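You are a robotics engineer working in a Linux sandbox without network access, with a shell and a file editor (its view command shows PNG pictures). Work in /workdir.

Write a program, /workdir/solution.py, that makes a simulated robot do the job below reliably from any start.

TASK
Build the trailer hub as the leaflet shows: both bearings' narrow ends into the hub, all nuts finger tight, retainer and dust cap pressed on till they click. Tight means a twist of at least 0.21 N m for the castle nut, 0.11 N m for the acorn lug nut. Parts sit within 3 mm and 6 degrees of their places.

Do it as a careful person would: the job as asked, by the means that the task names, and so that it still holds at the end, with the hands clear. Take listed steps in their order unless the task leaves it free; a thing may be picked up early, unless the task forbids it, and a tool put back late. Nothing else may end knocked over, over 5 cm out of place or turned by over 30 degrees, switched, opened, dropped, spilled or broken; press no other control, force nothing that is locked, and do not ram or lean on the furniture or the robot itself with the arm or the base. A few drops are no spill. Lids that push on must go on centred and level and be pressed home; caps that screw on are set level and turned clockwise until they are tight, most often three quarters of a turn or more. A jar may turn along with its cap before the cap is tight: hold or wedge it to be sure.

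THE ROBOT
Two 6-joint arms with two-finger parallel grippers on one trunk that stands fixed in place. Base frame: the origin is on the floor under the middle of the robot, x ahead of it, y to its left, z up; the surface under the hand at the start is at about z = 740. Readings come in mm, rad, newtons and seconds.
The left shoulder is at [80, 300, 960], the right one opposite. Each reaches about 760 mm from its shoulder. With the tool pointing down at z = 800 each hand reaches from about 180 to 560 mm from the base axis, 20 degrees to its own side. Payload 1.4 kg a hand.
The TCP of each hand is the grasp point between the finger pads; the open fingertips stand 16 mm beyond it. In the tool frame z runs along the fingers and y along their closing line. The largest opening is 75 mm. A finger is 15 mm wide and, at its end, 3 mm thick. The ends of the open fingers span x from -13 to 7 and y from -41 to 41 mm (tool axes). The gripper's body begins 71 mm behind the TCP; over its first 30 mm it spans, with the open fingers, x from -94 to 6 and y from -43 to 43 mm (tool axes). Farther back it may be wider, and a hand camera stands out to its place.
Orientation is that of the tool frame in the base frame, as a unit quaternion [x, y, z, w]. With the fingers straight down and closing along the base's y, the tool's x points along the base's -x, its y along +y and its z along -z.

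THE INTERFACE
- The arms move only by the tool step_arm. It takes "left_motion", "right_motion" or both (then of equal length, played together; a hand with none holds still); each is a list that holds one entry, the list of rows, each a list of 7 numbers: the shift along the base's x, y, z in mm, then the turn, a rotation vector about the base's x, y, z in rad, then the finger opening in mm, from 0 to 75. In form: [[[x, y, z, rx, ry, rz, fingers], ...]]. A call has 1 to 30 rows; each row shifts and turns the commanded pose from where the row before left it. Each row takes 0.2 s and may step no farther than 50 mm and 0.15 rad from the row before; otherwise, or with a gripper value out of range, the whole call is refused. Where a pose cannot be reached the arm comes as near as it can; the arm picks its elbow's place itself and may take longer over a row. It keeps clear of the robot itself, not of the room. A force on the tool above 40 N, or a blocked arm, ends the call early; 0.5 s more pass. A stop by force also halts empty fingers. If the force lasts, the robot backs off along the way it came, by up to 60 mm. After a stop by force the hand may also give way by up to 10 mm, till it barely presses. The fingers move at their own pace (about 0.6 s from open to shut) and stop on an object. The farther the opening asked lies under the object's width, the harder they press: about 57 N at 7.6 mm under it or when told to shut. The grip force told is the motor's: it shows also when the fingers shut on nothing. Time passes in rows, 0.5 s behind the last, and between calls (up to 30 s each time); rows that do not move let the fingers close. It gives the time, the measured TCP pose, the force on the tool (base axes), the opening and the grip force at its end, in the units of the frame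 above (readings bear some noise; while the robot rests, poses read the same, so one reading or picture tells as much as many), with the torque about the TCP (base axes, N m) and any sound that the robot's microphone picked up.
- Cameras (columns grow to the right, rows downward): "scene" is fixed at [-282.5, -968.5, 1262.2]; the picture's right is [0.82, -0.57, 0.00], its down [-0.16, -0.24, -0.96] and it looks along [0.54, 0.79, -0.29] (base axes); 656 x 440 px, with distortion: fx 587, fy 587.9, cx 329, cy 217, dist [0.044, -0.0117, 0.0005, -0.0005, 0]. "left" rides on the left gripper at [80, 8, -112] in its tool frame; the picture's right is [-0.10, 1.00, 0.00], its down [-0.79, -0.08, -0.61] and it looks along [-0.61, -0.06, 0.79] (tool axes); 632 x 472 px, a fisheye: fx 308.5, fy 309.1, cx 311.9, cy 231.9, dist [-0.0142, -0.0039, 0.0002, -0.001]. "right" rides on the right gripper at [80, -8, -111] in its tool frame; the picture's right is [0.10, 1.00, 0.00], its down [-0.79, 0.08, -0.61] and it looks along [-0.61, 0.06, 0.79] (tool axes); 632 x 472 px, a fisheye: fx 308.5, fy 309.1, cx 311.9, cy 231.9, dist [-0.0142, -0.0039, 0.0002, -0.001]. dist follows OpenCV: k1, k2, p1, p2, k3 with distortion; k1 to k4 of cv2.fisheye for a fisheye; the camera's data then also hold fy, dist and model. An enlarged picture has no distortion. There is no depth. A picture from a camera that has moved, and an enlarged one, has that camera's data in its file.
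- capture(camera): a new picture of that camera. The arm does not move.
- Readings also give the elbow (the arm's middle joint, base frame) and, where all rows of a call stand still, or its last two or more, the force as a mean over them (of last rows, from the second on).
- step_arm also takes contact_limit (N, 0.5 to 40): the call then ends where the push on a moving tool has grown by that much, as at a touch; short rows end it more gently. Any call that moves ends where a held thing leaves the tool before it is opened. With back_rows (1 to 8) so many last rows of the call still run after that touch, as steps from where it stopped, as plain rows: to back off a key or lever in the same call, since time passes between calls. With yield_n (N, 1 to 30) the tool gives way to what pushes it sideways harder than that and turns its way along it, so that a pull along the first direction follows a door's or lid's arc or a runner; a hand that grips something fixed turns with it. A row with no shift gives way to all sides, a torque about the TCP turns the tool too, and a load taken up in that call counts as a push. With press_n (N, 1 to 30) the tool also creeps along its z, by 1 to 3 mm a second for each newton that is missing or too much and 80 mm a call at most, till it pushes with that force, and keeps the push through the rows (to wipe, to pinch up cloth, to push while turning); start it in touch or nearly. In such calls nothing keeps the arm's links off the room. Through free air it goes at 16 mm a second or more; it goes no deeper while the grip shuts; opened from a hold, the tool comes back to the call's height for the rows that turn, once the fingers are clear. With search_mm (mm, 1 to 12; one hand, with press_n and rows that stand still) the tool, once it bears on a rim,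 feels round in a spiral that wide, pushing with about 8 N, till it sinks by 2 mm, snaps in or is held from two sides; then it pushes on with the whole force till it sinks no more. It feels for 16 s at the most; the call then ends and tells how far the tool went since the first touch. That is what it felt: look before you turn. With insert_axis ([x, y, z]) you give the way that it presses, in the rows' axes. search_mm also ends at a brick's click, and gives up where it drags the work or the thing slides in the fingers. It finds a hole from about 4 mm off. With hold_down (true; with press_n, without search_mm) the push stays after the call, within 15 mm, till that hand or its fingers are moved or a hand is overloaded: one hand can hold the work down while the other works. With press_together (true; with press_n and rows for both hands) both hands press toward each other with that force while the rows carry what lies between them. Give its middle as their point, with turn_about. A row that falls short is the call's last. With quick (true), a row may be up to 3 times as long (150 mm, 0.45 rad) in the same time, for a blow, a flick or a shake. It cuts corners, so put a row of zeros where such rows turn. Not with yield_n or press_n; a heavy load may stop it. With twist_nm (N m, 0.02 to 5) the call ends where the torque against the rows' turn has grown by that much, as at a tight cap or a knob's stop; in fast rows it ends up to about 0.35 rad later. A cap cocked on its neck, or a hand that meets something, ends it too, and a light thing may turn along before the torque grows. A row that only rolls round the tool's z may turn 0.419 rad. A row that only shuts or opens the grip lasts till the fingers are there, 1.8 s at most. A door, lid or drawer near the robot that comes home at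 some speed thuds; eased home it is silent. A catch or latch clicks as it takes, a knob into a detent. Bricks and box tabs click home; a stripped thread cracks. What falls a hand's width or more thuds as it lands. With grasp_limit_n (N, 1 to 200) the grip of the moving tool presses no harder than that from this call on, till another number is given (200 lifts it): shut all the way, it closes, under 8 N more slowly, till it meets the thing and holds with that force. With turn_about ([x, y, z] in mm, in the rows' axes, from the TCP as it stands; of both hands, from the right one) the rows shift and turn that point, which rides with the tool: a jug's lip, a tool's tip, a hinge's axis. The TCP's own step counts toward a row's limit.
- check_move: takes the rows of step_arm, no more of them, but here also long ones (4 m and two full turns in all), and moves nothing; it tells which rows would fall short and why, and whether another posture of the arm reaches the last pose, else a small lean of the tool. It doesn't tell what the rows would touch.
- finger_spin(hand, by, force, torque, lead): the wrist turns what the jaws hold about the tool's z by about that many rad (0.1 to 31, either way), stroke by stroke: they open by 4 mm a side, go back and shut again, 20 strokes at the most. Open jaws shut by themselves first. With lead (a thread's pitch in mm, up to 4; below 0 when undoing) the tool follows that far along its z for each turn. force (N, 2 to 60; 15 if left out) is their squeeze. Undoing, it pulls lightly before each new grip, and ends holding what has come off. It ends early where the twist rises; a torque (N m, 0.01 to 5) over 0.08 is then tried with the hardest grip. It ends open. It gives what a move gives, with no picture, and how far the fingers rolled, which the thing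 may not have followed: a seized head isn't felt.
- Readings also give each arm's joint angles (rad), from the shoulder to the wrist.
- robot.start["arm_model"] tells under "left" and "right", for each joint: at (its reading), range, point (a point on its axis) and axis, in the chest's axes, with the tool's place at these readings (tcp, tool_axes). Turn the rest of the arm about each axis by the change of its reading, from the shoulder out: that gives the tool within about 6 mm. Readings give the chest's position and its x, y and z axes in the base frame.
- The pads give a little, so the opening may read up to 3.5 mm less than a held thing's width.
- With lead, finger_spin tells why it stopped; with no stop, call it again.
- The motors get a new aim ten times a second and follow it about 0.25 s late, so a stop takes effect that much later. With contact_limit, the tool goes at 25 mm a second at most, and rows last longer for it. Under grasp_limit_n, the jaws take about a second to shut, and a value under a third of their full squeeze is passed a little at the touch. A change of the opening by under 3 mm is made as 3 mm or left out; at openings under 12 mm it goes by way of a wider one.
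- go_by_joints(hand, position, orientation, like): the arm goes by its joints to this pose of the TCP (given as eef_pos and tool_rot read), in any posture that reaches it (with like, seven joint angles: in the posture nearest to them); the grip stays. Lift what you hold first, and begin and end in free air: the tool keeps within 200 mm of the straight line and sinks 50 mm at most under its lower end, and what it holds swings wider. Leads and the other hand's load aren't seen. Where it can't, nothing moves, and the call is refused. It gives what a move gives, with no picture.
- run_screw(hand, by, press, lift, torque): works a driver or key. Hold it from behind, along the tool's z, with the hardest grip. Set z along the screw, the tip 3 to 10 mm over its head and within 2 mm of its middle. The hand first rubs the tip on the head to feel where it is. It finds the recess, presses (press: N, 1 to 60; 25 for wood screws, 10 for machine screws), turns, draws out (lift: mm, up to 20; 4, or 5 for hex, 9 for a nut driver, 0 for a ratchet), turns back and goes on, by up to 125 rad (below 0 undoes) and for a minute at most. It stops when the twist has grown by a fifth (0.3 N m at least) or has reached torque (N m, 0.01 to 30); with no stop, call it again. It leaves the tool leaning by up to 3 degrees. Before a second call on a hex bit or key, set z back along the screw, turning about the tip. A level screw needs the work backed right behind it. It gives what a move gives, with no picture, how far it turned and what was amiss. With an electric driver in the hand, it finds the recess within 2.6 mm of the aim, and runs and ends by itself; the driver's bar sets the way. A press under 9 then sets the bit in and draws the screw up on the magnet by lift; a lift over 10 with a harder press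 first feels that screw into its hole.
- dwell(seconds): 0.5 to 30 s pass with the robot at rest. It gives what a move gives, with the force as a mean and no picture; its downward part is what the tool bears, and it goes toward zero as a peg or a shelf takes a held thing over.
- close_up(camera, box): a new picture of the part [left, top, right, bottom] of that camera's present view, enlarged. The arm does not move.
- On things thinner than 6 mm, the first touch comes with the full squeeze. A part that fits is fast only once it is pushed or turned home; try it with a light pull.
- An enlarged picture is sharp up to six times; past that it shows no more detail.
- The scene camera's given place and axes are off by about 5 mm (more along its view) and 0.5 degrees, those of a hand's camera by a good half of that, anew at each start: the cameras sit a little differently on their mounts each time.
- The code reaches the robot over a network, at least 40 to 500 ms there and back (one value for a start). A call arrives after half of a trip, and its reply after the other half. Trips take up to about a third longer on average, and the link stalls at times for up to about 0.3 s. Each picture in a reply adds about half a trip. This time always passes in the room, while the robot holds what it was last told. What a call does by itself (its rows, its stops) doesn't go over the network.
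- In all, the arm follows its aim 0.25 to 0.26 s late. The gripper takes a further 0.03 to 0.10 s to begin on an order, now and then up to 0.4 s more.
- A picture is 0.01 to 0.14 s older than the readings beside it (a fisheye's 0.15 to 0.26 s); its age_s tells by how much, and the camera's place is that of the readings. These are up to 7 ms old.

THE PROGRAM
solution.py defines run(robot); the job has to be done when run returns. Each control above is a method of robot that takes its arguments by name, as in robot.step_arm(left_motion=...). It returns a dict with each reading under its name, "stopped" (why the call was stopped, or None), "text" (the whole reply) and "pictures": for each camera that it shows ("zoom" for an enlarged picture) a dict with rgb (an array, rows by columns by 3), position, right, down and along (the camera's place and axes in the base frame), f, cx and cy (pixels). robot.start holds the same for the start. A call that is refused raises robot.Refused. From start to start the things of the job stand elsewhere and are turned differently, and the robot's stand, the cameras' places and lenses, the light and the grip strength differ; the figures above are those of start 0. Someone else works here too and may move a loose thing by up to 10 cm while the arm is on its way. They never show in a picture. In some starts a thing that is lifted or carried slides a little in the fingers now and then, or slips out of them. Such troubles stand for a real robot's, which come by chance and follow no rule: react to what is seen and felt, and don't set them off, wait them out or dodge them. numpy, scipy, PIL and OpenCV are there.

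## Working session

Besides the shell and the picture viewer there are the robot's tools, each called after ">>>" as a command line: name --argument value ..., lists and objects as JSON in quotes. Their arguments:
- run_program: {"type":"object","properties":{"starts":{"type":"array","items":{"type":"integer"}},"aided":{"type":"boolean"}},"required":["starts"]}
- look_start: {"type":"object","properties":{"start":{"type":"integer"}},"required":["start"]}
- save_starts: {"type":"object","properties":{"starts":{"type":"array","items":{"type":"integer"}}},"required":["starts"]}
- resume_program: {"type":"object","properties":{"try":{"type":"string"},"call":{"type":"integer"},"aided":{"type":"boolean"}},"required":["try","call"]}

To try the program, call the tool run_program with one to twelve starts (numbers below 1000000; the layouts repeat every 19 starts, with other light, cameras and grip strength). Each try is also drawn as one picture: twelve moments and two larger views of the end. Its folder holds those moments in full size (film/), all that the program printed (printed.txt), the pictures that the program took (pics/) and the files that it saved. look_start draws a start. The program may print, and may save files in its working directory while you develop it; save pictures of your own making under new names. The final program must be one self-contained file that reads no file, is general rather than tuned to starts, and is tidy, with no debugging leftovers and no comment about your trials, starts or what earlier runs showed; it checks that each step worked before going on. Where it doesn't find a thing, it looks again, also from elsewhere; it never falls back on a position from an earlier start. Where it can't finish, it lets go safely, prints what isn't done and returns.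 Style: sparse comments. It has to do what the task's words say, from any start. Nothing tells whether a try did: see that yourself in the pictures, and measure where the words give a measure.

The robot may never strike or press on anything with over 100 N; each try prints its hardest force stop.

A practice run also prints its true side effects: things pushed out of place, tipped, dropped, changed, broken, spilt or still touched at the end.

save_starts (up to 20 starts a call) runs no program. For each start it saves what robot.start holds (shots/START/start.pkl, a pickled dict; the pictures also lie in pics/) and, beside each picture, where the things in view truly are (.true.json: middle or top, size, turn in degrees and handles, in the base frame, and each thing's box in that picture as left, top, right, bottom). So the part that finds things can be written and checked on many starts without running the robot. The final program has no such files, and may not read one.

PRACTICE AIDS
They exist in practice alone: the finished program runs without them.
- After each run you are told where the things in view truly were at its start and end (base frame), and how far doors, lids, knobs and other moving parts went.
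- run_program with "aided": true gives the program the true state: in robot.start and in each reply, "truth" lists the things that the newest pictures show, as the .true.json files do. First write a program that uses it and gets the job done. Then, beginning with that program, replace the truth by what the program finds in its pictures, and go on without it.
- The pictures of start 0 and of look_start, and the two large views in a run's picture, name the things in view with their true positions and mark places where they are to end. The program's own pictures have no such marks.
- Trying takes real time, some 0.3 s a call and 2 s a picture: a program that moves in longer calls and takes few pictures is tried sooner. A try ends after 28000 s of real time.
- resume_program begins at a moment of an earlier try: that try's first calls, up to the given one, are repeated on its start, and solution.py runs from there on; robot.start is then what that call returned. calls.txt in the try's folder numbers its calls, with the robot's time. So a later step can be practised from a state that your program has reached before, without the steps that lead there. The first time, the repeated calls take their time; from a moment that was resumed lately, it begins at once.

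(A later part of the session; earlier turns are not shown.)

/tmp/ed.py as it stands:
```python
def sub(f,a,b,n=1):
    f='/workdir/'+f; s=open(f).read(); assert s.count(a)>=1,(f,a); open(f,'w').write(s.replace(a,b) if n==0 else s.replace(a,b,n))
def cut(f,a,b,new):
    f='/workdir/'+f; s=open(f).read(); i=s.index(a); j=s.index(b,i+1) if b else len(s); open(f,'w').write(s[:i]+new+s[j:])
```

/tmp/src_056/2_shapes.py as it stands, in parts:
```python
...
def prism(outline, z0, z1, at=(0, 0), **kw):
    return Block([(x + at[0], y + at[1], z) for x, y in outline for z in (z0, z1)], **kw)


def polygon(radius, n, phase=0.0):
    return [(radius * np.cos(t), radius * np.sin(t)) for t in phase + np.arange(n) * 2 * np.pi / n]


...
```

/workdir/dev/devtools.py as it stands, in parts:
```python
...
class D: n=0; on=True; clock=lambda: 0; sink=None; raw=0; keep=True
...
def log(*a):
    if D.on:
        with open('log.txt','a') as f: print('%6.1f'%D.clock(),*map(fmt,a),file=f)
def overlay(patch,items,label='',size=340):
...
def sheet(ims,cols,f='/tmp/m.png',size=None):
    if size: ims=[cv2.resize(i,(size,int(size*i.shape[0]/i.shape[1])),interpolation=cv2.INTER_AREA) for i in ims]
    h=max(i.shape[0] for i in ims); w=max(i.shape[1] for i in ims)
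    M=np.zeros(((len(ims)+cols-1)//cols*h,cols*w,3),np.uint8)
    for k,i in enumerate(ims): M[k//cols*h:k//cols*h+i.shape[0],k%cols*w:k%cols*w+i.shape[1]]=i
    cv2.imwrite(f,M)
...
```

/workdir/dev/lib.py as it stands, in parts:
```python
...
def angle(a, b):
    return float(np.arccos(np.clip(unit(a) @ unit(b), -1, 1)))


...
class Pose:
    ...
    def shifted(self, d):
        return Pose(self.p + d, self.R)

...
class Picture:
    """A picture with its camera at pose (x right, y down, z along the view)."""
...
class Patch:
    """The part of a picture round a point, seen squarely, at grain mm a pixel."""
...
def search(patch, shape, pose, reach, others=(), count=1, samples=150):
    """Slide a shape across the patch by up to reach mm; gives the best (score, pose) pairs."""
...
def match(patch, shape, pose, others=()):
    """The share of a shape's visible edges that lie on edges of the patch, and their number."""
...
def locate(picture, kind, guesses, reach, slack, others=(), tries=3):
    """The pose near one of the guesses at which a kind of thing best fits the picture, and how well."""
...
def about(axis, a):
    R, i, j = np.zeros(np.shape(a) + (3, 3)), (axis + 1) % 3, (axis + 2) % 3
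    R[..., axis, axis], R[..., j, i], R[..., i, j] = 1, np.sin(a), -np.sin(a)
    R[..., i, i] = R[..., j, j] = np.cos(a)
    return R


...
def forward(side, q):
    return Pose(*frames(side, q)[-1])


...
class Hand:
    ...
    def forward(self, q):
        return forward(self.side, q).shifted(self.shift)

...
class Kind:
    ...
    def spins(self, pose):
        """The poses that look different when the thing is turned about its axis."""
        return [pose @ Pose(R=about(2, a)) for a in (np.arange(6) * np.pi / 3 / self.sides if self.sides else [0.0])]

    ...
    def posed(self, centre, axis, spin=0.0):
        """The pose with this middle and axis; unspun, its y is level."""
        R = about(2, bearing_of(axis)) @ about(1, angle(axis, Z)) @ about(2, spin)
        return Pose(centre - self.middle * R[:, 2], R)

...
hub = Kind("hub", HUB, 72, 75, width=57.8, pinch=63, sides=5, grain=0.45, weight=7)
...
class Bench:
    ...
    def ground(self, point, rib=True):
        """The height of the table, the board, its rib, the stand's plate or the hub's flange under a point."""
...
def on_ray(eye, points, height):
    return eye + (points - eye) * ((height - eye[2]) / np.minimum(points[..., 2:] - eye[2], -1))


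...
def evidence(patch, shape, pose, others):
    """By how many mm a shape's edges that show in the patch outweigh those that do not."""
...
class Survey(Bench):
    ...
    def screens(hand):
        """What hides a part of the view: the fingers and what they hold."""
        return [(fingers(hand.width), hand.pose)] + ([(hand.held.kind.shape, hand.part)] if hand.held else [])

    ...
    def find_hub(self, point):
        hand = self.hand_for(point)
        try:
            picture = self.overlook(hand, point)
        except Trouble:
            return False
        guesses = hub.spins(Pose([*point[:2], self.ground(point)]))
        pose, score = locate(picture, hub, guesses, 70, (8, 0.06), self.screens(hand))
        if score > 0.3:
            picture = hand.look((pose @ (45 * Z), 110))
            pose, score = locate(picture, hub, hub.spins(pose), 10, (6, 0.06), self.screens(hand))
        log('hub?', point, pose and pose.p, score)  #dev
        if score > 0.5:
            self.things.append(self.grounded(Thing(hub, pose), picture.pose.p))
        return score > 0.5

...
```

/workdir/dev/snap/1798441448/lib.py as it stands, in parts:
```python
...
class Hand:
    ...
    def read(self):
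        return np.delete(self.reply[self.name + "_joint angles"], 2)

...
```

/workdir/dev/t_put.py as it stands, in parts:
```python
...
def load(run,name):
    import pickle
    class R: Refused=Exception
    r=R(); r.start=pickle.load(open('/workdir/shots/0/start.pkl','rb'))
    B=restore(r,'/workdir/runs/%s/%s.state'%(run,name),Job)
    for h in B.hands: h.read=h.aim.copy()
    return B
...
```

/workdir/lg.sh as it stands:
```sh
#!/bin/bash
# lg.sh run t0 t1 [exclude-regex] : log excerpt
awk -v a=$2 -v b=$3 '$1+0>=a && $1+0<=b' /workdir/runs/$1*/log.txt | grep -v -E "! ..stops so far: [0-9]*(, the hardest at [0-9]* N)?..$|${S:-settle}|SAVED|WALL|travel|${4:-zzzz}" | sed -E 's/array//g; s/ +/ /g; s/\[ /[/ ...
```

View /tmp/m.png

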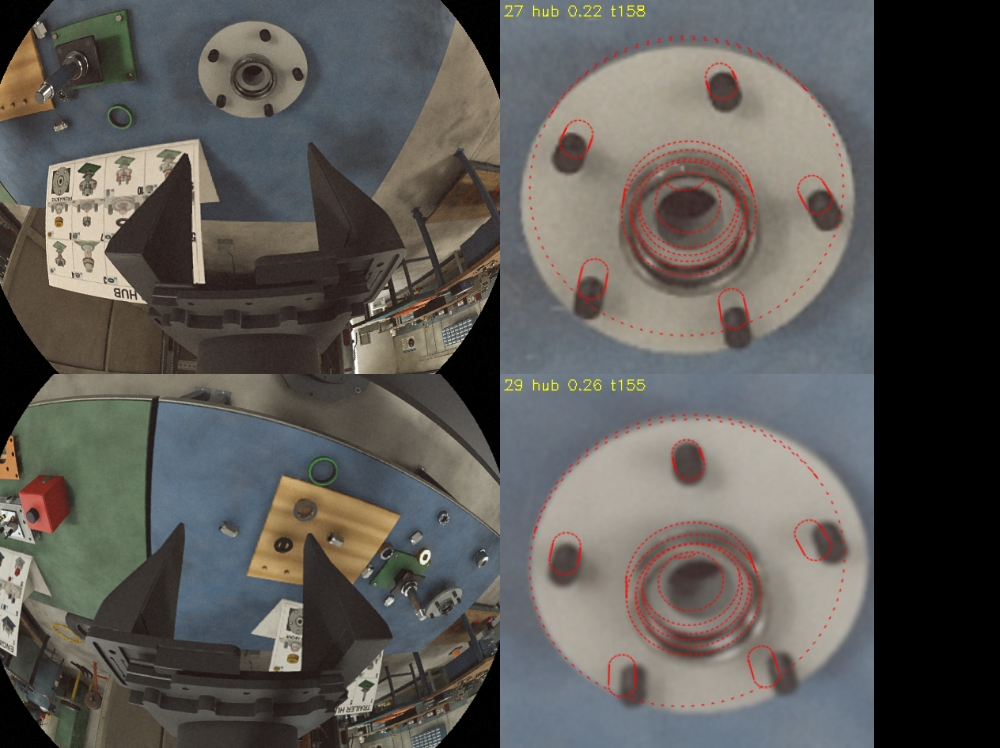

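```bash
cd /workdir; cat > /tmp/e2.py <<'EOF'
exec(open('/tmp/ed.py').read())
sub('src/6b_survey.py','''        guesses = hub.spins(Pose([*point[:2], self.ground(point)]))
        pose, score = locate(picture, hub, guesses, 70, (8, 0.06), self.screens(hand))
        if score > 0.3:
''','''        pose, score = Pose([*point[:2], self.ground(point)]), 0.0
        for reach in (110, 60, 25):
            flange = on_ray(picture.pose.p, pose @ (52 * Z), self.ground(pose.p) + 52)
            pose, score = locate(picture, hub, hub.spins(Pose(flange - 52 * Z)), reach, (8, 0.06), self.screens(hand))
            if pose is None or score > 0.45:
                break
        if score > 0.3:
''')
EOF
python3 /tmp/e2.py; python3 build.py; cat > dev/rawpic.py <<'EOF'
import sys,glob,pickle; sys.path.insert(0,'/workdir/dev')
import lib,devtools,aid
from lib import *
devtools.D.on=False
class H:
    def __init__(s,d):
        s.side=d['side']; s.q=d['read']+d['offsets']; s.shift=d['shift']; s.pose=forward(s.side,s.q).shifted(s.shift); s.mount=Pose(*d['mount']); s.eye=s.pose@s.mount
        s.width=d['width']; s.held=None; s.hold=d['hold'] and Pose(*d['hold']); s.pic=Picture(d['data'],s.eye); s.truth=d['truth']; s.t=d['t']
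    def look(s,*a): return s.pic
def raws(run,t0=0,t1=1e9):
    for f in sorted(glob.glob('/workdir/runs/%s/raw/*.pkl'%run)):
        d=pickle.load(open(f,'rb'))
        if d['t']>t1: break
        if d['t']>=t0: yield f,H(d)
EOF
cat > dev/t_hub2.py <<'EOF'
from rawpic import *
import re,time
rnd=np.random.default_rng(0)
for run in sorted(glob.glob('/workdir/runs/056_*')):
    run=run.split('/')[-1]; L=[l for l in open('/workdir/runs/%s/log.txt'%run) if 'hub?' in l][0]; t=float(L.split()[0]); P=np.array(re.findall(r'[-\d.]+',L.split('[')[1].split(']')[0]),float)
    f,h=next(raws(run,t-.05)); T=[x for x in h.truth if 'wheel hub' in x['name']][0]['centre']; out=[]; t0=time.process_time()
    for k in range(7):
        B=Survey.__new__(Survey); B.hub=B.board=B.stand=None; B.things=[]; B.left=B.right=h; B.overlook=lambda *a:h.pic
        p=P if k==0 else np.array(T)+about(2,k)@X*100
        ok=B.find_hub(p); out.append('%.0f'%np.linalg.norm(B.things[0].centre-T) if ok else 'X')
    print(run,out,'%.1fs'%((time.process_time()-t0)/7))
EOF
cd dev; python3 t_hub2.py
```

```text
056_start101 ['1', '1', '1', '1', '1', '1', '1'] 0.5s
056_start102 ['3', '3', '3', '3', '3', '3', '3'] 0.5s
056_start104 ['1', '1', '1', '1', '1', '1', '1'] 0.5s
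056_start107 ['1', '1', '1', '1', '1', '1', '1'] 0.5s
056_start108 ['4', '4', '4', '4', '4', '4', '4'] 0.4s
056_start109 ['1', '1', '1', '1', '1', '1', '1'] 0.4s
056_start110 ['2', '2', '2', '2', '2', '2', '2'] 0.5s
056_start111 ['1', '1', '1', '1', '1', '1', '1'] 0.5s
056_start112 ['1', '1', '1', '1', '1', '1', '1'] 0.4s
056_start95 ['3', '3', '3', '3', '3', '3', '3'] 0.4s
056_start96 ['1', '1', '1', '1', '1', '1', '1'] 0.4s
056_start99 ['1', '1', '1', '1', '1', '1', '1'] 0.4s
```

```bash
cd /workdir; ./lg.sh 056_start107 840 960 | cut -c1-190 | head -90
```

```text
 843.1 see castle nut (([-4.5, 2.7, 0.1]), 0.4) 0.7
 844.6 see castle nut (([0.0, -0.2, -0.3]), 0.2) 0.7
 848.8 close in 2.7 [-0.6 0.7 -1.0]
 849.6 gripping, miss [0.9 -0.7 1.8]
 852.8 lifted castle nut w 27.7 53.1
 852.8 feel castle nut [-1.2 0.8 0.7 ] [0.3 -1.1 -0.1 ] 0.7 w 27.7
 854.8 ! ['stops so far: 1, the hardest at 40 N', 'stopped in row 5 (left hand): the held thing left the tool; ']
 862.1 fix hub [-5.1 -0.9 -1.2] 0.6
 862.1 found castle nut [512.1 308.6 748.1 ] tilt 0.0 62.8
 867.3 see castle nut (([-6.7, -0.6, 3.4]), 0.2) 0.5
 868.9 see castle nut (([-0.0, 0.0, 0.7]), 0.5) 0.6
 875.0 close in 1.3 [-0.3 -1.5 -1.1]
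 875.8 gripping, miss [0.1 1.4 2.1]
 879.4 lifted castle nut w 27.7 53.0
 879.4 feel castle nut [1.3 -0.9 -0.9] [-0.2 -0.8 -0.0] 0.6 w 27.7
 888.1 feel castle nut [0.3 -0.0 0.0] [0.5 -0.3 0.0] 0.5 w 27.7
 888.1 hub [1.4 1.8 0.5] tilt 0.2 spun -0.0 0.7
 888.1 align [-1.0 0.9 8.1] 0.9
 888.1 cmp castle nut rel [0.2 0.5 168.5] true [500.0, 201.0, 903.0] tilt 179 hub [([500.0, 201.0, 834.0], 148.0)] 
 892.5 feel castle nut [0.0 0. -0.0] [0.0 -0.0 0. ] 0.6 w 27.7
 892.5 hub [1.1 1.0 0.9 ] tilt 0.3 spun -0.0 0.7
 892.5 align [2.2 3.0 0.5] 0.4
 892.5 cmp castle nut rel [3.3 2.1 160.9] true [503.0, 203.0, 896.0] tilt 180 hub [([500.0, 201.0, 834.0], 148.0)] 
 896.9 feel castle nut [0.2 0.1 -0.2] [-0.4 0.4 -0.0] 0.5 w 27.7
 896.9 hub [1.5 1.2 1.2] tilt 0.2 spun 0.3 0.7
 896.9 align [2.3 2.3 0.2] 0.8
 896.9 cmp castle nut rel [3.3 2.4 160.6] true [503.0, 202.0, 895.0] tilt 179 hub [([500.0, 201.0, 834.0], 148.0)] 
 901.3 feel castle nut [0.0 -0.0 0.0] [0.1 0.3 0.0] 0.5 w 27.7
 901.3 hub [1.3 1.8 1.3 ] tilt 0.1 spun -0.1 0.7
 901.3 align [2.0 0.5 -0.1 ] 0.3
 901.3 cmp castle nut rel [3.0 0.1 160.3 ] true [503.0, 201.0, 895.0] tilt 179 hub [([500.0, 201.0, 834.0], 148.0)] 
 904.6 feel castle nut [-0.0 0. 0.0] [-0.0 -0.1 -0.0] 0.6 w 27.7
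 904.6 hub [1.2 1.5 1.2] tilt 0.2 spun 0.0 0.7
 904.6 align [1.9 0.8 -0.0] 0.2
 904.6 cmp castle nut rel [3.0 0.4 160.3] true [503.0, 201.0, 895.0] tilt 179 hub [([500.0, 201.0, 834.0], 148.0)] 
 910.0 feel castle nut [-0.0 0.0 -0.2 ] [-0.1 -0.6 -0.0] 0.6 w 27.7
 910.0 hub [1.0 0.9 1.1] tilt 0.2 spun -0.0 0.7
 910.0 entered [-0.0 0.3 143.7] height 143.4 tilt 1.4
 910.0 cmp castle nut rel [0.7 0.2 151.8] true [500.0, 200.0, 886.0] tilt 178 hub [([500.0, 201.0, 834.0], 148.0)] 
 911.7 sink [-3.0 0.1 139.2] [-2.5 0.3 1.7]
 920.0 hub [0.4 0.9 0.9] tilt 0.5 spun 0.4 0.7
 920.0 inspect castle nut height 138.2 seat 135 [0.3 -0.1 137.8] tilt 0.5 0.5
 920.0 wrench 10 43.6 70.0 190.0
 923.5 see castle nut (([-1.7, 1.4, -0.4]), 0.5) 0.6
 923.5 regrip [0.8 3.6 -20.7] 22.4 look short 8.8
 927.5 see castle nut (([-0.1, -0.6, 1.1]), 0.6) 0.6
 927.5 regrip [0.2 0.6 2.8] -0.5 look short 9.2
 929.6 regrip [-1.2 2.0 -1.4 ] -0.1 short 9.2
 934.2 stroke 165.1 164.6 False w 27.6 drift [0.9 -4.4 0.5] 0.0 count 165.1
 934.2 truth stle nut [500.0, 201.0, 882.0] y18 t180;
 937.8 regrip [-0.2 0.1 1.1] 0.0 short 53.7
 941.8 stroke 136.2 135.9 False w 27.9 drift [-1.0 -1.4 0.4] 0.0 count 301.3
 941.8 truth stle nut [500.0, 201.0, 882.0] y-120 t179;
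 946.2 regrip [0.1 -2.0 0.6] -0.0 short 9.7
 950.8 stroke 165.1 164.4 False w 27.9 drift [-3.1 -3.4 -0.7] 0.0 count 466.4
 950.8 truth stle nut [499.0, 201.0, 882.0] y78 t179;
 954.4 see castle nut (([-0.9, 0.8, 0.3]), 0.1) 0.6
 954.4 regrip [0.3 1.1 1.9] 1.2 look short 52.7
 958.7 stroke 137.2 136.4 False w 27.7 drift [1.0 -2.2 1.6] 0.0 count 603.6
 958.7 truth stle nut [499.0, 200.0, 882.0] y-59 t179;
```

```bash
cd /workdir; cat > dev/t_flip.py <<'EOF'
from rawpic import *
import re
names={'castle':(castle,'castle nut'),'retainer':(retainer,'nut retainer'),'bearing':(inner,'bearing'),'cap':(cap,'dust cap')}
kind,key=names[sys.argv[1]]
for run in sorted(glob.glob('/workdir/runs/056_*')):
    run=run.split('/')[-1]; out=[]
    ts=[float(l.split()[0]) for l in open('/workdir/runs/%s/log.txt'%run) if re.search(r'  see .*'+key.split()[-1 if key!='castle nut' else 0],l)]
    R=list(raws(run,0,max(ts+[0])+.1))
    for f,h in R:
        if not any(abs(h.t-t)<.06 for t in ts) or h.width<10: continue
        T=[x for x in h.truth if key in x['name'] and x['centre'][2]<800]
        if not T: continue
        T=min(T,key=lambda x:angle(np.array(x['centre'])-h.pic.pose.p,h.pic.pose.axis))
        if angle(np.array(T['centre'])-h.pic.pose.p,h.pic.pose.axis)>.2 or 8<T['tilt']<172: continue
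        r=[]
        for ax in (Z,-Z):
            g=kind.spins(kind.posed(np.array(T['centre'],float),ax)); others=Survey.screens(h)
            pose,sc=locate(h.pic,kind,g,12,(4,.06),others,tries=4)
            r.append((sc,evidence(Patch(h.pic,pose@(kind.middle*Z),40,.3),kind.shape,pose,others)))
        if T['tilt']>90: r=r[::-1]
        out.append('%s%.2f/%.2f %d/%d'%('*'*(T['tilt']>90),r[0][0],r[1][0],r[0][1],r[1][1]))
    print(run[-3:],' | '.join(out[:7]))
EOF
cd dev; python3 t_flip.py castle & python3 t_flip.py retainer > /tmp/r.txt; wait; echo; cat /tmp/r.txt
```

```text
101 0.72/0.64 147/42
102 0.76/0.68 158/51
104 
107 0.79/0.68 153/54 | *0.60/0.61 41/71
108 0.69/0.64 101/50
109 0.68/0.63 121/42 | 0.72/0.58 139/32
110 
111 0.74/0.62 147/53 | 0.69/0.68 126/53 | 0.61/0.56 109/32
112 
t95 0.73/0.70 127/56 | 0.69/0.65 98/38
t96 0.74/0.65 136/46
t99 0.74/0.62 125/39 | 0.77/0.62 151/56

101 0.70/0.46 117/52 | 0.80/0.48 132/56
102 0.73/0.54 110/60
104 
107 
108 0.79/0.52 118/69 | 0.78/0.46 135/43
109 0.75/0.48 130/57
110 
111 0.79/0.48 130/56 | 0.76/0.53 137/68
112 
t95 0.72/0.53 109/62
t96 0.77/0.52 139/75
t99 0.73/0.46 119/44
```

```bash
cd /workdir; sed -n 1,151p src/2_shapes.py; cat > /tmp/v.py <<'EOF'
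import sys; sys.path.insert(0,'/workdir/dev')
from rawpic import *
ims=[]
for f,h in list(raws('056_start107',843,843.2))+list(raws('056_start107',868.8,869))+list(raws('056_start107',879.3,879.5)):
    T=[x for x in h.truth if 'castle' in x['name']][0]
    for ax in (Z,-Z):
        g=castle.spins(castle.posed(np.array(T['centre'],float),ax)); others=Survey.screens(h)
        pose,sc=locate(h.pic,castle,g,12,(4,.06),others,tries=4)
        P=Patch(h.pic,pose@(8*Z),24,.15)
        if ax[2]>0: ims.append(devtools.overlay(P,[],'',300))
        ims.append(devtools.overlay(P,[(castle.shape,pose,others)],'%.2f'%sc,300))
devtools.sheet(ims,3)
EOF
python3 /tmp/v.py
```

```text
# ---------------------------------------------------------------- shapes

class Lathe:
    """A surface of revolution; the profile (r, z) runs with the solid on its left."""

    def __init__(self, profile, at=(0, 0), faint=(), step=2.0, solid=True):
        self.at, self.solid = np.array([*at, 0.0]), solid
        profile = np.array(profile, float)
        self.a, self.b = profile[:-1], profile[1:]
        along = unit(self.b - self.a)
        self.normal = np.c_[along[:, 1], -along[:, 0]]
        closed = np.allclose(profile[0], profile[-1])
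        rings = []
        for i, (r, z) in enumerate(profile[:-1] if closed else profile):
            if r > 0:
                before = self.normal[i - 1 if i or closed else 0]
                after = self.normal[min(i, len(along) - 1)]
                count = int(np.clip(2 * np.pi * r / step, 12, 90))
                for t in np.arange(count) * 2 * np.pi / count:
                    rings.append([r, z, np.cos(t), np.sin(t), *before, *after, i not in faint])
        self.rings = np.array(rings)
        walls = [(i, (k + 0.5) / n) for i, length in enumerate(np.linalg.norm(self.b - self.a, axis=1))
                 for n in [int(round(length / step))] for k in range(n) if abs(self.normal[i, 0]) > 0.2]
        self.wall = np.array([[*(self.a[i] + s * (self.b[i] - self.a[i])), *self.normal[i]]
                              for i, s in walls]).reshape(-1, 4)

    def edges(self, eye):
        eye = eye - self.at
        r, z, c, s, r1, z1, r2, z2, sharp = self.rings.T
        out, up = eye[0] * c + eye[1] * s - r, eye[2] - z
        front1, front2 = r1 * out + z1 * up > 0, r2 * out + z2 * up > 0
        keep = (front1 != front2) | ((sharp > 0) & front1)
        points, tangents = [np.c_[r * c, r * s, z][keep]], [np.c_[-s, c, 0 * s][keep]]
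        r, z, nr, nz = self.wall.T
        cos = (r - nz / nr * (eye[2] - z)) / (np.hypot(*eye[:2]) + 1e-9)
        keep = (abs(cos) < 0.97) & (nr > 0)
        for sign in (1, -1):
            t = np.arctan2(eye[1], eye[0]) + sign * np.arccos(cos[keep])
            c, s = np.cos(t), np.sin(t)
            points.append(np.c_[(r[keep] + 0.01) * c, (r[keep] + 0.01) * s, z[keep]])
            tangents.append(np.c_[-nz[keep] * c, -nz[keep] * s, nr[keep]])
        return np.vstack(points) + self.at, np.vstack(tangents)

    def hides(self, points, eye):
        if not self.solid:
            return np.zeros(len(points), bool)
        p, d = (points - self.at)[:, None], unit(eye - points)[:, None]
        nr, nz = self.normal.T
        level = abs(nr) < 1e-6
        gap = (self.normal * self.a).sum(1) - nz * p[..., 2]
        rate = nz * d[..., 2]
        qa = nr ** 2 * (d[..., :2] ** 2).sum(-1) - rate ** 2
        qb = nr ** 2 * (p[..., :2] * d[..., :2]).sum(-1) + gap * rate
        qc = nr ** 2 * (p[..., :2] ** 2).sum(-1) - gap ** 2
        root = qb ** 2 - qa * qc
        hidden = np.zeros(len(points), bool)
        span, far = self.b - self.a, np.linalg.norm(eye - points, axis=1)[:, None]
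        with np.errstate(all="ignore"):
            for sign in (1, -1):
                t = np.where(level, gap / rate, (sign * np.sqrt(root) - qb) / qa)
                r = np.hypot(p[..., 0] + t * d[..., 0], p[..., 1] + t * d[..., 1]) - self.a[:, 0]
                z = p[..., 2] + t * d[..., 2] - self.a[:, 1]
                s = (r * span[:, 0] + z * span[:, 1]) / (span ** 2).sum(1)
                hidden |= ((t > 0.4) & (t < far) & (s >= 0) & (s <= 1) & (abs(r * nr + z * nz) < 0.05)).any(1)
        return hidden


class Block:
    """A convex solid given by its corners."""

    def __init__(self, corners, step=2.0, solid=True, drawn=True):
        corners = np.array(corners, float)
        hull = ConvexHull(corners)
        self.corners, self.solid = corners, solid
        self.planes = np.unique(hull.equations.round(5), axis=0)
        samples = []
        for i, face in enumerate(hull.simplices if drawn else []):
            for k, j in enumerate(hull.neighbors[i]):
                n1, n2 = hull.equations[i, :3], hull.equations[j, :3]
                if j > i and n1 @ n2 < 0.999:
                    a, b = corners[np.delete(face, k)]
                    n = int(np.linalg.norm(b - a) / step)
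                    samples += [[*(a + (m + 0.5) / n * (b - a)), *unit(b - a), *n1, *n2] for m in range(n)]
        self.samples = np.array(samples).reshape(-1, 4, 3)

    def edges(self, eye):
        p, tangent, n1, n2 = self.samples.transpose(1, 0, 2)
        keep = (((eye - p) * n1).sum(1) > 0) | (((eye - p) * n2).sum(1) > 0)
        return p[keep], tangent[keep]

    def hides(self, points, eye, margin=-0.05):
        if not self.solid:
            return np.zeros(len(points), bool)
        height = points @ self.planes[:, :3].T + self.planes[:, 3] - margin
        rate = (eye - points) @ self.planes[:, :3].T + 1e-9
        t = -height / rate
        return np.where(rate < 0, t, 0).max(1).clip(0) < np.where(rate > 0, t, 1).min(1).clip(None, 1)


class Squashed:
    def __init__(self, piece, scale):
        self.piece, self.scale = piece, np.array(scale)

    def edges(self, eye):
        points, tangents = self.piece.edges(eye / self.scale)
        return points * self.scale, unit(tangents * self.scale)

    def hides(self, points, eye):
        return self.piece.hides(points / self.scale, eye / self.scale)


def prism(outline, z0, z1, at=(0, 0), **kw):
    return Block([(x + at[0], y + at[1], z) for x, y in outline for z in (z0, z1)], **kw)


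def polygon(radius, n, phase=0.0):
    return [(radius * np.cos(t), radius * np.sin(t)) for t in phase + np.arange(n) * 2 * np.pi / n]


def rectangle(a, b):
    return [(a, b), (-a, b), (-a, -b), (a, -b)]


def outline_of(shape, pose, eye, others=()):
    """The edge points and tangents of a shape that can be seen from eye, in the shape's frame."""
    local = pose.inv @ eye
    points, tangents = map(np.vstack, zip(*(piece.edges(local) for piece in shape)))
    for pieces, where in [(shape, pose), *others]:
        into, seen_from = where.inv @ pose, where.inv @ eye
        for piece in pieces:
            keep = ~piece.hides(into @ points, seen_from)
            points, tangents = points[keep], tangents[keep]
    return points, tangents


SEAL = [Lathe([(20.2, 0), (25, 0), (25.05, 9.5), (22, 9.8), (20.3, 9.7), (19.3, 8.6), (19.3, 0.9), (20.2, 0)], faint=(5, 6))]
BEARING = [Lathe([(13.87, 0), (21.35, 0), (21.35, 2.1), (19.5, 2.1), (17.5, 13), (17.9, 13), (17.9, 14.6), (13.87, 14.6),
                  (12.85, 13.55), (12.85, 0.95), (13.87, 0)], faint=(3, 4, 5))]
WASHER = [Lathe([(9.9, 0), (18.5, 0), (18.55, 2.5), (18.1, 2.9), (9.9, 2.9), (9.9, 0)], faint=(2,))]
RETAINER = [Lathe([(17.5, 0), (19.85, 0), (19.85, 14), (19.42, 14.6), (9.9, 14.6), (9.9, 12.8), (17.5, 12.8), (17.5, 0)],
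                  faint=(2, 5, 6))]
CAP = [Lathe([(23, 0), (24.6, 0), (24.5, 4), (27.4, 4), (27.5, 5.6), (24.5, 5.2), (24.7, 29.7), (23.6, 33.4),
              (12, 35.7), (0, 36)], faint=(2, 3, 6))]
CASTLE = [Block([(x, y, z) for radius, z in ((16.55, 0), (16.55, 11.4), (16, 12.4)) for x, y in polygon(radius, 6)], step=1.2),
          prism(polygon(11.4, 6), 12.3, 12.4, step=1.2, solid=False),
          *(Block([turn((k + 0.5) * np.pi / 3 * Z) @ [x, y, z] for x in (11.3, 13.65) for y in (-3.85, 3.85)
                   for z in (12.4, 16.2)], step=3.7) for k in range(6))]
LUG = [Lathe([(6.7, 6), (6.7, 0.9), (7.55, 0), (10, 0), (10.5, 0.5), (10.4, 6.2), (6.7, 6)], faint=(0, 4), step=1.5),
       prism(polygon(11.05, 6), 6.6, 27.5, step=1.2),
       Lathe([(9.35, 27.6), (8.95, 29.8), (7.75, 31.8), (5.5, 33.4), (2.9, 34.4), (0, 34.7)], faint=(1, 2, 3, 4), step=1.5)]
STUDS = np.array([(x, y, 70.5) for x, y in polygon(57.15, 5)])
```

View /tmp/m.png

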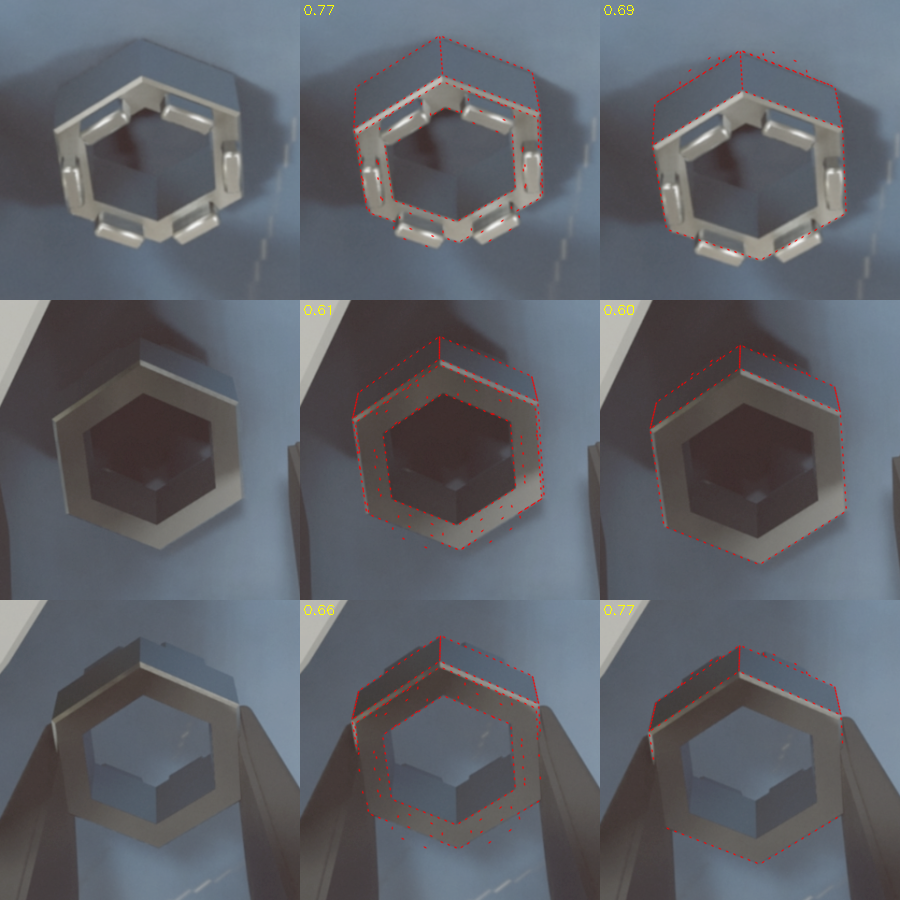

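```bash
cd /workdir; cat > /tmp/e3.py <<'EOF'
exec(open('/tmp/ed.py').read())
sub('src/2_shapes.py','''          prism(polygon(11.4, 6), 12.3, 12.4, step=1.2, solid=False),
''','''          *(prism(polygon(11.4, 6), z, z + 0.1, step=1.2, solid=False) for z in (0, 12.3)),
''')
EOF
python3 /tmp/e3.py; python3 build.py; cd dev; sed -i 's/,out\[:7\]/,out[:9]/; s/abs(h.t-t)<.06/abs(h.t-t)<.11/' t_flip.py; python3 t_flip.py castle & python3 t_flip.py bearing > /tmp/r.txt; wait; echo; cat /tmp/r.txt
```

```text
101 0.72/0.64 147/64
102 0.76/0.69 158/81
104 
107 0.79/0.69 153/79 | *0.68/0.61 80/71
108 0.69/0.67 101/87
109 0.68/0.66 121/73 | 0.72/0.59 139/49
110 
111 0.74/0.65 147/97 | 0.69/0.71 126/92 | 0.61/0.59 109/62
112 
t95 0.73/0.68 127/76 | 0.69/0.70 98/72
t96 0.74/0.66 136/67
t99 0.74/0.59 125/55 | 0.77/0.60 151/84

101 0.74/0.44 160/33 | *0.75/0.34 145/15
102 0.64/0.39 128/21 | *0.73/0.34 138/1 | *0.71/0.23 125/-20
104 
107 *0.78/0.33 147/12
108 0.73/0.35 159/7
109 0.74/0.33 167/1 | *0.75/0.34 150/10
110 
111 *0.25/0.32 -11/-5 | 0.74/0.43 169/30 | *0.80/0.38 154/17
112 
t95 0.79/0.37 176/22 | *0.75/0.25 138/-34
t96 0.67/0.27 145/-4 | *0.77/0.35 165/3 | *0.77/0.35 157/16
t99 0.72/0.36 117/18 | 0.73/0.33 160/9 | *0.76/0.35 159/12
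```

```bash
cd /workdir/dev; cat > t_flip2.py <<'EOF'
from rawpic import *
import re
kind,key=castle,'castle nut'
for run in sorted(glob.glob('/workdir/runs/056_*'))[int(sys.argv[1])::2]:
    run=run.split('/')[-1]; out=[]
    ts=[float(l.split()[0]) for l in open('/workdir/runs/%s/log.txt'%run) if re.search(r'  (see|feel) castle',l)]
    for f,h in raws(run,0,max(ts+[0])+.2):
        if not any(abs(h.t-t)<.15 for t in ts) or h.width<10 or len(out)>9: continue
        T=[x for x in h.truth if key in x['name']]
        if not T: continue
        T=T[0]
        if angle(np.array(T['centre'])-h.pic.pose.p,h.pic.pose.axis)>.2 or 8<T['tilt']<172 or 870<T['centre'][2]<890: continue
        g=kind.spins(kind.posed(np.array(T['centre'],float),Z)); others=Survey.screens(h)
        pose,sc=locate(h.pic,kind,g,12,(4,.06),others,tries=4)
        P=Patch(h.pic,pose@(kind.middle*Z),30,.2)
        out.append('%s%d(%.2f)'%('*'*(T['tilt']>90),evidence(P,CASTLE[3:],pose,others+[(CASTLE[:1],pose)]),match(P,CASTLE[3:],pose,others+[(CASTLE[:1],pose)])[0]))
    print(run[-3:],' '.join(out))
EOF
python3 t_flip2.py 0 & python3 t_flip2.py 1 > /tmp/r.txt; wait; cat /tmp/r.txt
```

```text
101 63(0.60) 67(0.59) 85(0.67) 45(0.56) 67(0.60)
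104 
108 69(0.61) 59(0.57) 66(0.60) 47(0.53) 32(0.44)
110 
112 
t96 51(0.54) 89(0.72) 47(0.48) 29(0.43)
102 51(0.55) 77(0.68) 57(0.57) 53(0.53)
107 68(0.61) 117(0.84) *-35(0.18) *-29(0.21) *-32(0.18) *-28(0.20) *-34(0.19) *-26(0.23) *-24(0.24)
109 28(0.47) 54(0.54) 70(0.66) 98(0.73) 61(0.58) 43(0.53) 37(0.47)
111 85(0.71) 31(0.48) 44(0.51) 52(0.56) 87(0.70) 54(0.51) 20(0.42) 37(0.47)
t95 49(0.55) 67(0.64) 55(0.55) 47(0.51) 59(0.55) 35(0.48) 42(0.48)
t99 46(0.52) 65(0.65) 108(0.80) 89(0.71) 81(0.69) 83(0.70)
```

```bash
cd /workdir; ./lg.sh 056_start104 195 600 "found\|fix\|cmp\|stand" | cut -c1-150 | head -120
```

```text
 195.4 see grease seal (([-1.3 , 0.0, -0.2]), 0.6) 0.8
 201.2 close in 2.9 [-0.5 1.0 -2.4]
 204.7 close in 2.0 [-1.1 0.9 -0.6]
 205.4 gripping, miss [1.2 -0.9 1.5 ]
 208.2 ! ['stopped in row 2 (right hand): the held thing left the tool; ']
 208.2 TROUBLE grease seal 0 Trouble('stopped in row 2 (right hand): the held thing left the tool; ') ['fit', 'fetch', 'shift', 'restage', 'take', 'wi
 212.0 feel grease seal [3.0 1.6 2.3] [-0.7 -0.4 0.2 ] 0.9 w 34.4
 225.8 see grease seal (([0.9, -0.8 , 1.5]), 0.9) 0.7
 225.8 put grease seal [377.4 102.3 745.1] [0.0 -0.0 1. ]
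 239.8 see grease seal (([-1.7, -3.6, 3.3]), 0.7) 0.8
 241.5 see grease seal (([0.5, 0.4 , -0.4]), 0.8) 0.7
 247.3 close in 2.5 [-3.4 0.6 -2.6]
 252.7 close in 2.0 [-1.7 0.7 -1.8]
 253.5 gripping, miss [2.0 -1.1 2.7]
 257.1 lifted grease seal w 34.2 0.1
 257.1 TROUBLE grease seal 1 Trouble('missed the grease seal') ['fit', 'fetch', 'take']
 266.6 fix board [-2.7 1.8 3.1] 0.7
 266.6 found grease seal [378.2 99.6 744.8 ] tilt 0.0 287.2
 270.8 see grease seal (([-3.8, -1.0, 3.0]), 0.6) 0.8
 272.5 see grease seal (([-1.7, -0.7, -0.6]), 0.7) 0.7
 278.3 close in 1.3 [-1.8 -5.0 -3.3]
 283.7 close in 2.8 [-0.8 -3. -2.0]
 284.5 gripping, miss [2.1 4.9 3.6 ]
 288.1 lifted grease seal w 32.3 3.4
 288.1 feel grease seal [-3.0 -5.0 -0.2] [0.4 0.5 0.3] 0.8 w 32.3
 296.1 feel grease seal [-0.0 0.0 0.1 ] [-0.4 -0.0 -0.3] 0.7 w 32.3
 296.1 stand [0.3 -2. 1.1]
 296.1 align [-4.3 0.7 -3.2 ] 0.6
 296.1 cmp grease seal rel [-2.8 -0.7 156.8] true [546.0, 151.0, 893.0] tilt 1 hub [([570.0, 272.0, 777.0], -132.0)] 
 300.5 feel grease seal [0.0 -0.0 0.0] [0.2 0.2 0.2 ] 0.7 w 32.3
 300.5 stand [-0.8 -2.2 0.5]
 300.5 align [-1.5 -1.2 -4.3] 1.2
 300.5 cmp grease seal rel [0.5 -2.1 155.7] true [548.0, 149.0, 891.0] tilt 1 hub [([570.0, 272.0, 777.0], -132.0)] 
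 305.5 TROUBLE grease seal 2 Trouble('cannot make out the grease seal') ['fit', 'bring_on', 'align', 'feel']
 314.0 fix stand [0.0 -2.5 -1.8] 0.5
 319.3 fix stand [-1.9 -0.5 -0.8] 0.5
 324.4 fix stand [0.5 0.7 -0.9] 0.5
 335.1 fix board [-4.4 -2.0 -3.2] 0.8
 338.9 fix board [0.7 -2.8 -1.2] 0.7
 343.1 fix board [-3.1 -1.3 -0.7] 0.7
 345.9 fix board [-2. 0.0 -2.4] 0.7
 357.5 fix stand [-0.0 -0.1 -0.7] 0.5
 361.9 fix board [-5.1 2.0 -1.6] 0.8
 381.7 fix stand [0.4 -2.7 -2.8] 0.5
 388.0 fix stand [-2.3 -0.3 0.4] 0.6
 391.3 fix stand [0.7 0.8 -0.2] 0.5
 403.9 fix board [-0.0 -0.6 -1.8] 0.7
 410.3 found lug nut [684.3 14.4 750.4] tilt 91.9 77.0
 410.3 found lug nut [683.8 14.7 750.7] tilt 92.9 85.4
 410.3 found lug nut [683.9 14.7 750.6] tilt 92.8 86.3
 410.3 found lug nut [683.9 14.7 750.6] tilt 92.7 85.5
 410.3 found lug nut [683.8 14.8 750.6] tilt 92.7 92.5
 410.3 found lug nut [683.5 13.8 751.5] tilt 95.7 72.8
 410.3 found lug nut [684.0 15. 750.6] tilt 92.5 82.4
 410.3 found lug nut [683.9 14.5 750.9] tilt 93.7 87.0
 410.3 found lug nut [683.9 14.6 750.8] tilt 93.2 86.7
 410.3 found lug nut [683.9 14.7 750.6] tilt 92.7 87.2
 410.3 found lug nut [683.6 14. 751.4] tilt 95.3 69.5
 410.3 found lug nut [684.0 14.7 750.6] tilt 92.8 85.6
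 410.3 found lug nut [683.9 14.7 750.8] tilt 93.3 92.7
 410.3 found lug nut [684.2 15.2 750.5 ] tilt 92.1 82.2
 435.6 fix stand [3.2 2.2 2.2 ] 0.5
 446.6 fix board [-0.5 3.4 -0.6] 0.7
 459.0 fix stand [0.1 -1.8 -1.4 ] 0.5
 466.9 fix board [-3.7 5.4 -0.7 ] 0.7
 481.4 fix stand [0.0 -1.6 -2.6] 0.5
 487.7 fix stand [-2.0 -0.4 0.5] 0.6
 490.9 fix stand [0.5 1.0 0.2] 0.5
 502.8 fix board [-3.2 -2.4 -2.7] 0.7
 508.6 fix board [-0.0 0.0 -1.6] 0.7
 513.0 fix board [0.1 -0.6 0.1] 0.7
 524.8 fix board [-3.5 -1.6 1.9] 0.7
 532.4 fix board [1.7 3.2 1.9] 0.7
 541.5 fix board [-3.5 1.2 0.3] 0.7
 547.9 fix board [1.5 1.0 -5.7] 0.5
 552.2 fix board [-6.0 1.1 -3. ] 0.5
 557.3 stand [1.1 -0.2 -0.5]
 557.3 inspect grease seal height 68.1 seat 57.4 [1.7 -0.6 65.1] tilt 18.6 0.7
 560.1 stand [1.4 -1.1 -2.0]
 560.1 inspect grease seal height 67.3 seat 57.4 [1.0 0.7 66.2] tilt 18.9 0.7
 560.1 stand [1.8 -0.7 -1.7]
 560.1 inspect grease seal height 67.3 seat 57.4 [1.1 0.6 66.0] tilt 19.0 0.7
 562.3 stand [2.0 -0.6 -0.9]
 562.3 inspect grease seal height 67.3 seat 57.4 [0.9 0.8 66.3] tilt 19.0 0.7
 562.3 TROUBLE grease seal 3 Trouble('the grease seal sits askew') ['fit', 'judge']
 565.6 see grease seal (([1.4, -2.9, -1.7]), 18.6) 0.7
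 567.0 see grease seal (([1.3 , -2.4, 1.6]), 18.6) 0.5
 571.8 close in 0.1 [-2.3 -0.0 0.4]
 572.6 gripping, miss [1.8 0.1 -0.3]
 577.2 ! ['stopped in row 10 (left hand): the held thing left the tool; ']
 577.2 TROUBLE grease seal 4 Trouble('stopped in row 10 (left hand): the held thing left the tool; ') ['fit', 'fetch', 'take', 'withdraw', 'line', 'fo
 580.5 stand [-1.0 -0.7 0.2]
 585.9 stand [1.1 -2.8 -0.1]
 590.2 stand [-0.7 -0.0 -0.2]
 593.5 stand [-0.4 1.4 -0.5]
 596.4 fix stand [-1.3 0.1 -0.0] 0.6
 596.4 found grease seal [686.6 -30.5 744.8 ] tilt 0.0 194.1
 596.4 TROUBLE grease seal 5 Blocked('cannot get at the grease seal') ['fit', 'fetch', 'shift']
```

```bash
cd /workdir; ./lg.sh 056_start112 215 400 "found\|fix\|stand\|SAVED\|WALL" | cut -c1-125 | head -90
```

```text
 218.5 fix stand [0.6 1.3 -2.3] 0.5
 218.5 found lug nut [570.4 192.4 758.0] tilt 125.4 41.6
 218.5 STEP 0 grease seal
 227.8 see grease seal (([-5.1, -1.8, 4.8]), 0.9) 0.7
 229.9 see grease seal (([-0.4, 0.0, -0.0]), 1.0) 0.7
 237.6 close in 2.4 [-0.5 2.2 -2.1]
 244.6 close in 1.1 [-0.0 1.4 -1.5]
 245.5 gripping, miss [-0.2 -1.9 2.4]
 249.5 lifted grease seal w 34.0 1.1
 249.5 feel grease seal [4.6 2.1 -4.3 ] [0.9 0.8 0.2] 0.7 w 34.0
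 254.4 feel grease seal [-0.1 -0.0 0.2] [0.2 -0.3 0.0] 0.7 w 34.0
 254.4 stand [-0.4 2.1 -1.8 ]
 254.4 align [-3.0 -1.6 10.7] 0.4
 254.4 cmp grease seal rel [-1.8 -1.9 170.8] true [497.0, 197.0, 905.0] tilt 1 hub [([398.0, 406.0, 777.0], 104.0)] 
 260.1 feel grease seal [0.1 0.0 -0.1] [-0.1 0.1 -0.0] 0.7 w 34.0
 260.1 stand [-1.1 1.9 -0.8]
 260.1 align [-2.4 -0.1 -0.4] 0.4
 260.1 cmp grease seal rel [-1.1 -0.4 159.6] true [497.0, 199.0, 893.0] tilt 1 hub [([398.0, 406.0, 777.0], 104.0)] 
 264.2 feel grease seal [-0.1 -0.0 0.1] [-0.0 -0.0 -0.0] 0.7 w 34.0
 264.2 stand [-0.8 0.8 -0.0]
 264.2 align [-1.5 0.5 -0.4] 1.0
 264.2 cmp grease seal rel [-0.3 0.6 159.6] true [498.0, 200.0, 894.0] tilt 1 hub [([398.0, 406.0, 777.0], 104.0)] 
 266.5 sink [-1.6 1.5 137.6] [0.3 0.1 2.2]
 268.1 sink [-2.5 0.6 118.5] [1.1 -0.3 0.2]
 269.6 sink [-1.8 0.4 101.2] [0.7 0. 1.5]
 271.2 sink [-2.3 1.1 84.4] [-0.1 0.9 0.4]
 272.8 sink [-1.1 0.6 71.8] [0.5 0.1 1.5]
 273.8 feel grease seal [0.4 1.0 -1.2] [1.5 -7.6 0.2] 0.4 w 47.3
 273.8 stand [-1.2 0.5 -0.1]
 273.8 align [-2.4 0.9 3.0] 7.4
 273.8 cmp grease seal rel [-0.6 0.8 78.5] true [497.0, 200.0, 812.0] tilt 1 hub [([398.0, 406.0, 777.0], 104.0)] 
 277.1 feel grease seal [-1.9 -1.2 3.8] [-1.7 7.5 -0.3] 0.6 w 47.3
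 277.1 stand [-1.6 -0.0 -0.6]
 277.1 align [-2.2 0.5 -3.7] 7.9
 277.1 cmp grease seal rel [-1.2 -0.5 71.8 ] true [498.0, 199.0, 809.0] tilt 7 hub [([398.0, 406.0, 777.0], 104.0)] 
 282.7 feel grease seal [0.0 -0.0 0.2] [0.2 0.4 0.0] 0.6 w 47.3
 282.7 stand [-1.2 0.6 -0.8]
 282.7 align [-2.7 -1.5 -0.6] 0.9
 282.7 cmp grease seal rel [-1.3 -2.1 74.9] true [498.0, 198.0, 813.0] tilt 1 hub [([398.0, 406.0, 777.0], 104.0)] 
 287.2 feel grease seal [0.7 0.0 1.5] [-0.4 5.3 0. ] 0.5 w 47.3
 287.2 stand [-0.7 2.1 -0.0]
 287.2 align [-2.1 -1.1 -2.4 ] 5.8
 287.2 cmp grease seal rel [-1.1 -2.0 73.1] true [498.0, 197.0, 812.0] tilt 1 hub [([398.0, 406.0, 777.0], 104.0)] 
 292.7 feel grease seal [0.4 0.1 -2.2] [3.6 -7.2 0.4] 0.4 w 47.3
 292.7 stand [-1.1 0.2 1.2]
 292.7 align [-1.8 1.0 0.3] 7.7
 292.7 cmp grease seal rel [-0.0 1.0 75.9 ] true [499.0, 200.0, 813.0] tilt 6 hub [([398.0, 406.0, 777.0], 104.0)] 
 300.4 sink [2.2 2.2 60.0] [-0.7 0.8 1.7]
 301.4 feel grease seal [-1.2 -0.1 0.4] [-3.5 1.1 -0.9 ] 0.6 w 47.3
 301.4 stand [-1.2 0.8 -0.4]
 301.4 entered [0.1 -0.0 61.7] height 61.8 tilt 3.9
 301.4 cmp grease seal rel [0.0 -0. 66.5] true [500.0, 200.0, 804.0] tilt 4 hub [([398.0, 406.0, 777.0], 104.0)] 
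 303.6 sink [1.6 -1.0 59.1] [-0.7 0.3 2.7]
 305.1 sink [1.8 -0.2 59.1] [-1.5 0.7 4. ]
 309.3 wriggled [2.7 -0.2 60.6] [1.9 -2. 3.6]
 310.9 sink [2.4 0.4 59.6] [-1.9 1.4 5.1]
 315.1 wriggled [2.3 -0.8 61.2] [4.6 -2.4 3.2]
 316.6 sink [2.2 -0.6 59.3] [-2.6 1.2 4.1]
 318.2 sink [2.3 -0.2 59.3] [-0.5 0.2 3.9]
 323.2 wriggled [2.4 -0.3 60.7] [3.3 -2.5 4.2]
 333.1 stand [1.2 0.5 0.8]
 333.1 inspect grease seal height 61.0 seat 57.4 [0.0 -0.1 61.5] tilt 6.2 0.8
 336.3 stand [-0.0 0.7 -0.6 ]
 336.3 inspect grease seal height 61.0 seat 57.4 [-0.0 -0.0 61.4] tilt 6.0 0.8
 336.3 TROUBLE grease seal 0 Trouble('the grease seal sits askew') ['fit', 'judge']
 343.0 see grease seal (([-0.4, 2.0, -0.9]), 5.4) 0.8
 345.1 see grease seal (([-0.9, -1.1, 0.6]), 2.4) 0.8
 350.9 close in -0.4 [-0.3 -0.0 -0.2]
 351.9 gripping, miss [0.2 -0.2 0.2]
 356.3 ! ['stopped in row 11 (left hand): the held thing left the tool; ']
 356.3 TROUBLE grease seal 1 Trouble('stopped in row 11 (left hand): the held thing left the tool; ') ['fit', 'fetch', 'take'
 360.8 feel grease seal [1.7 -0.6 4.7] [-0.3 -0.6 -0.1] 0.8 w 34.0
 383.0 see grease seal (([-2.3, -1.5, 0.6]), 0.6) 0.7
 383.0 put grease seal [312.7 14.6 745.0] [0.0 0. 1. ]
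 389.3 see grease seal (([1.3, -0.6, 4.4]), 0.7) 0.8
 391.4 see grease seal (([-2.7, -1. , -1.1]), 0.6) 0.7
 397.4 close in 2.8 [-0.3 -0.8 -1.3]
 398.3 gripping, miss [0.7 0.7 2.3]
```

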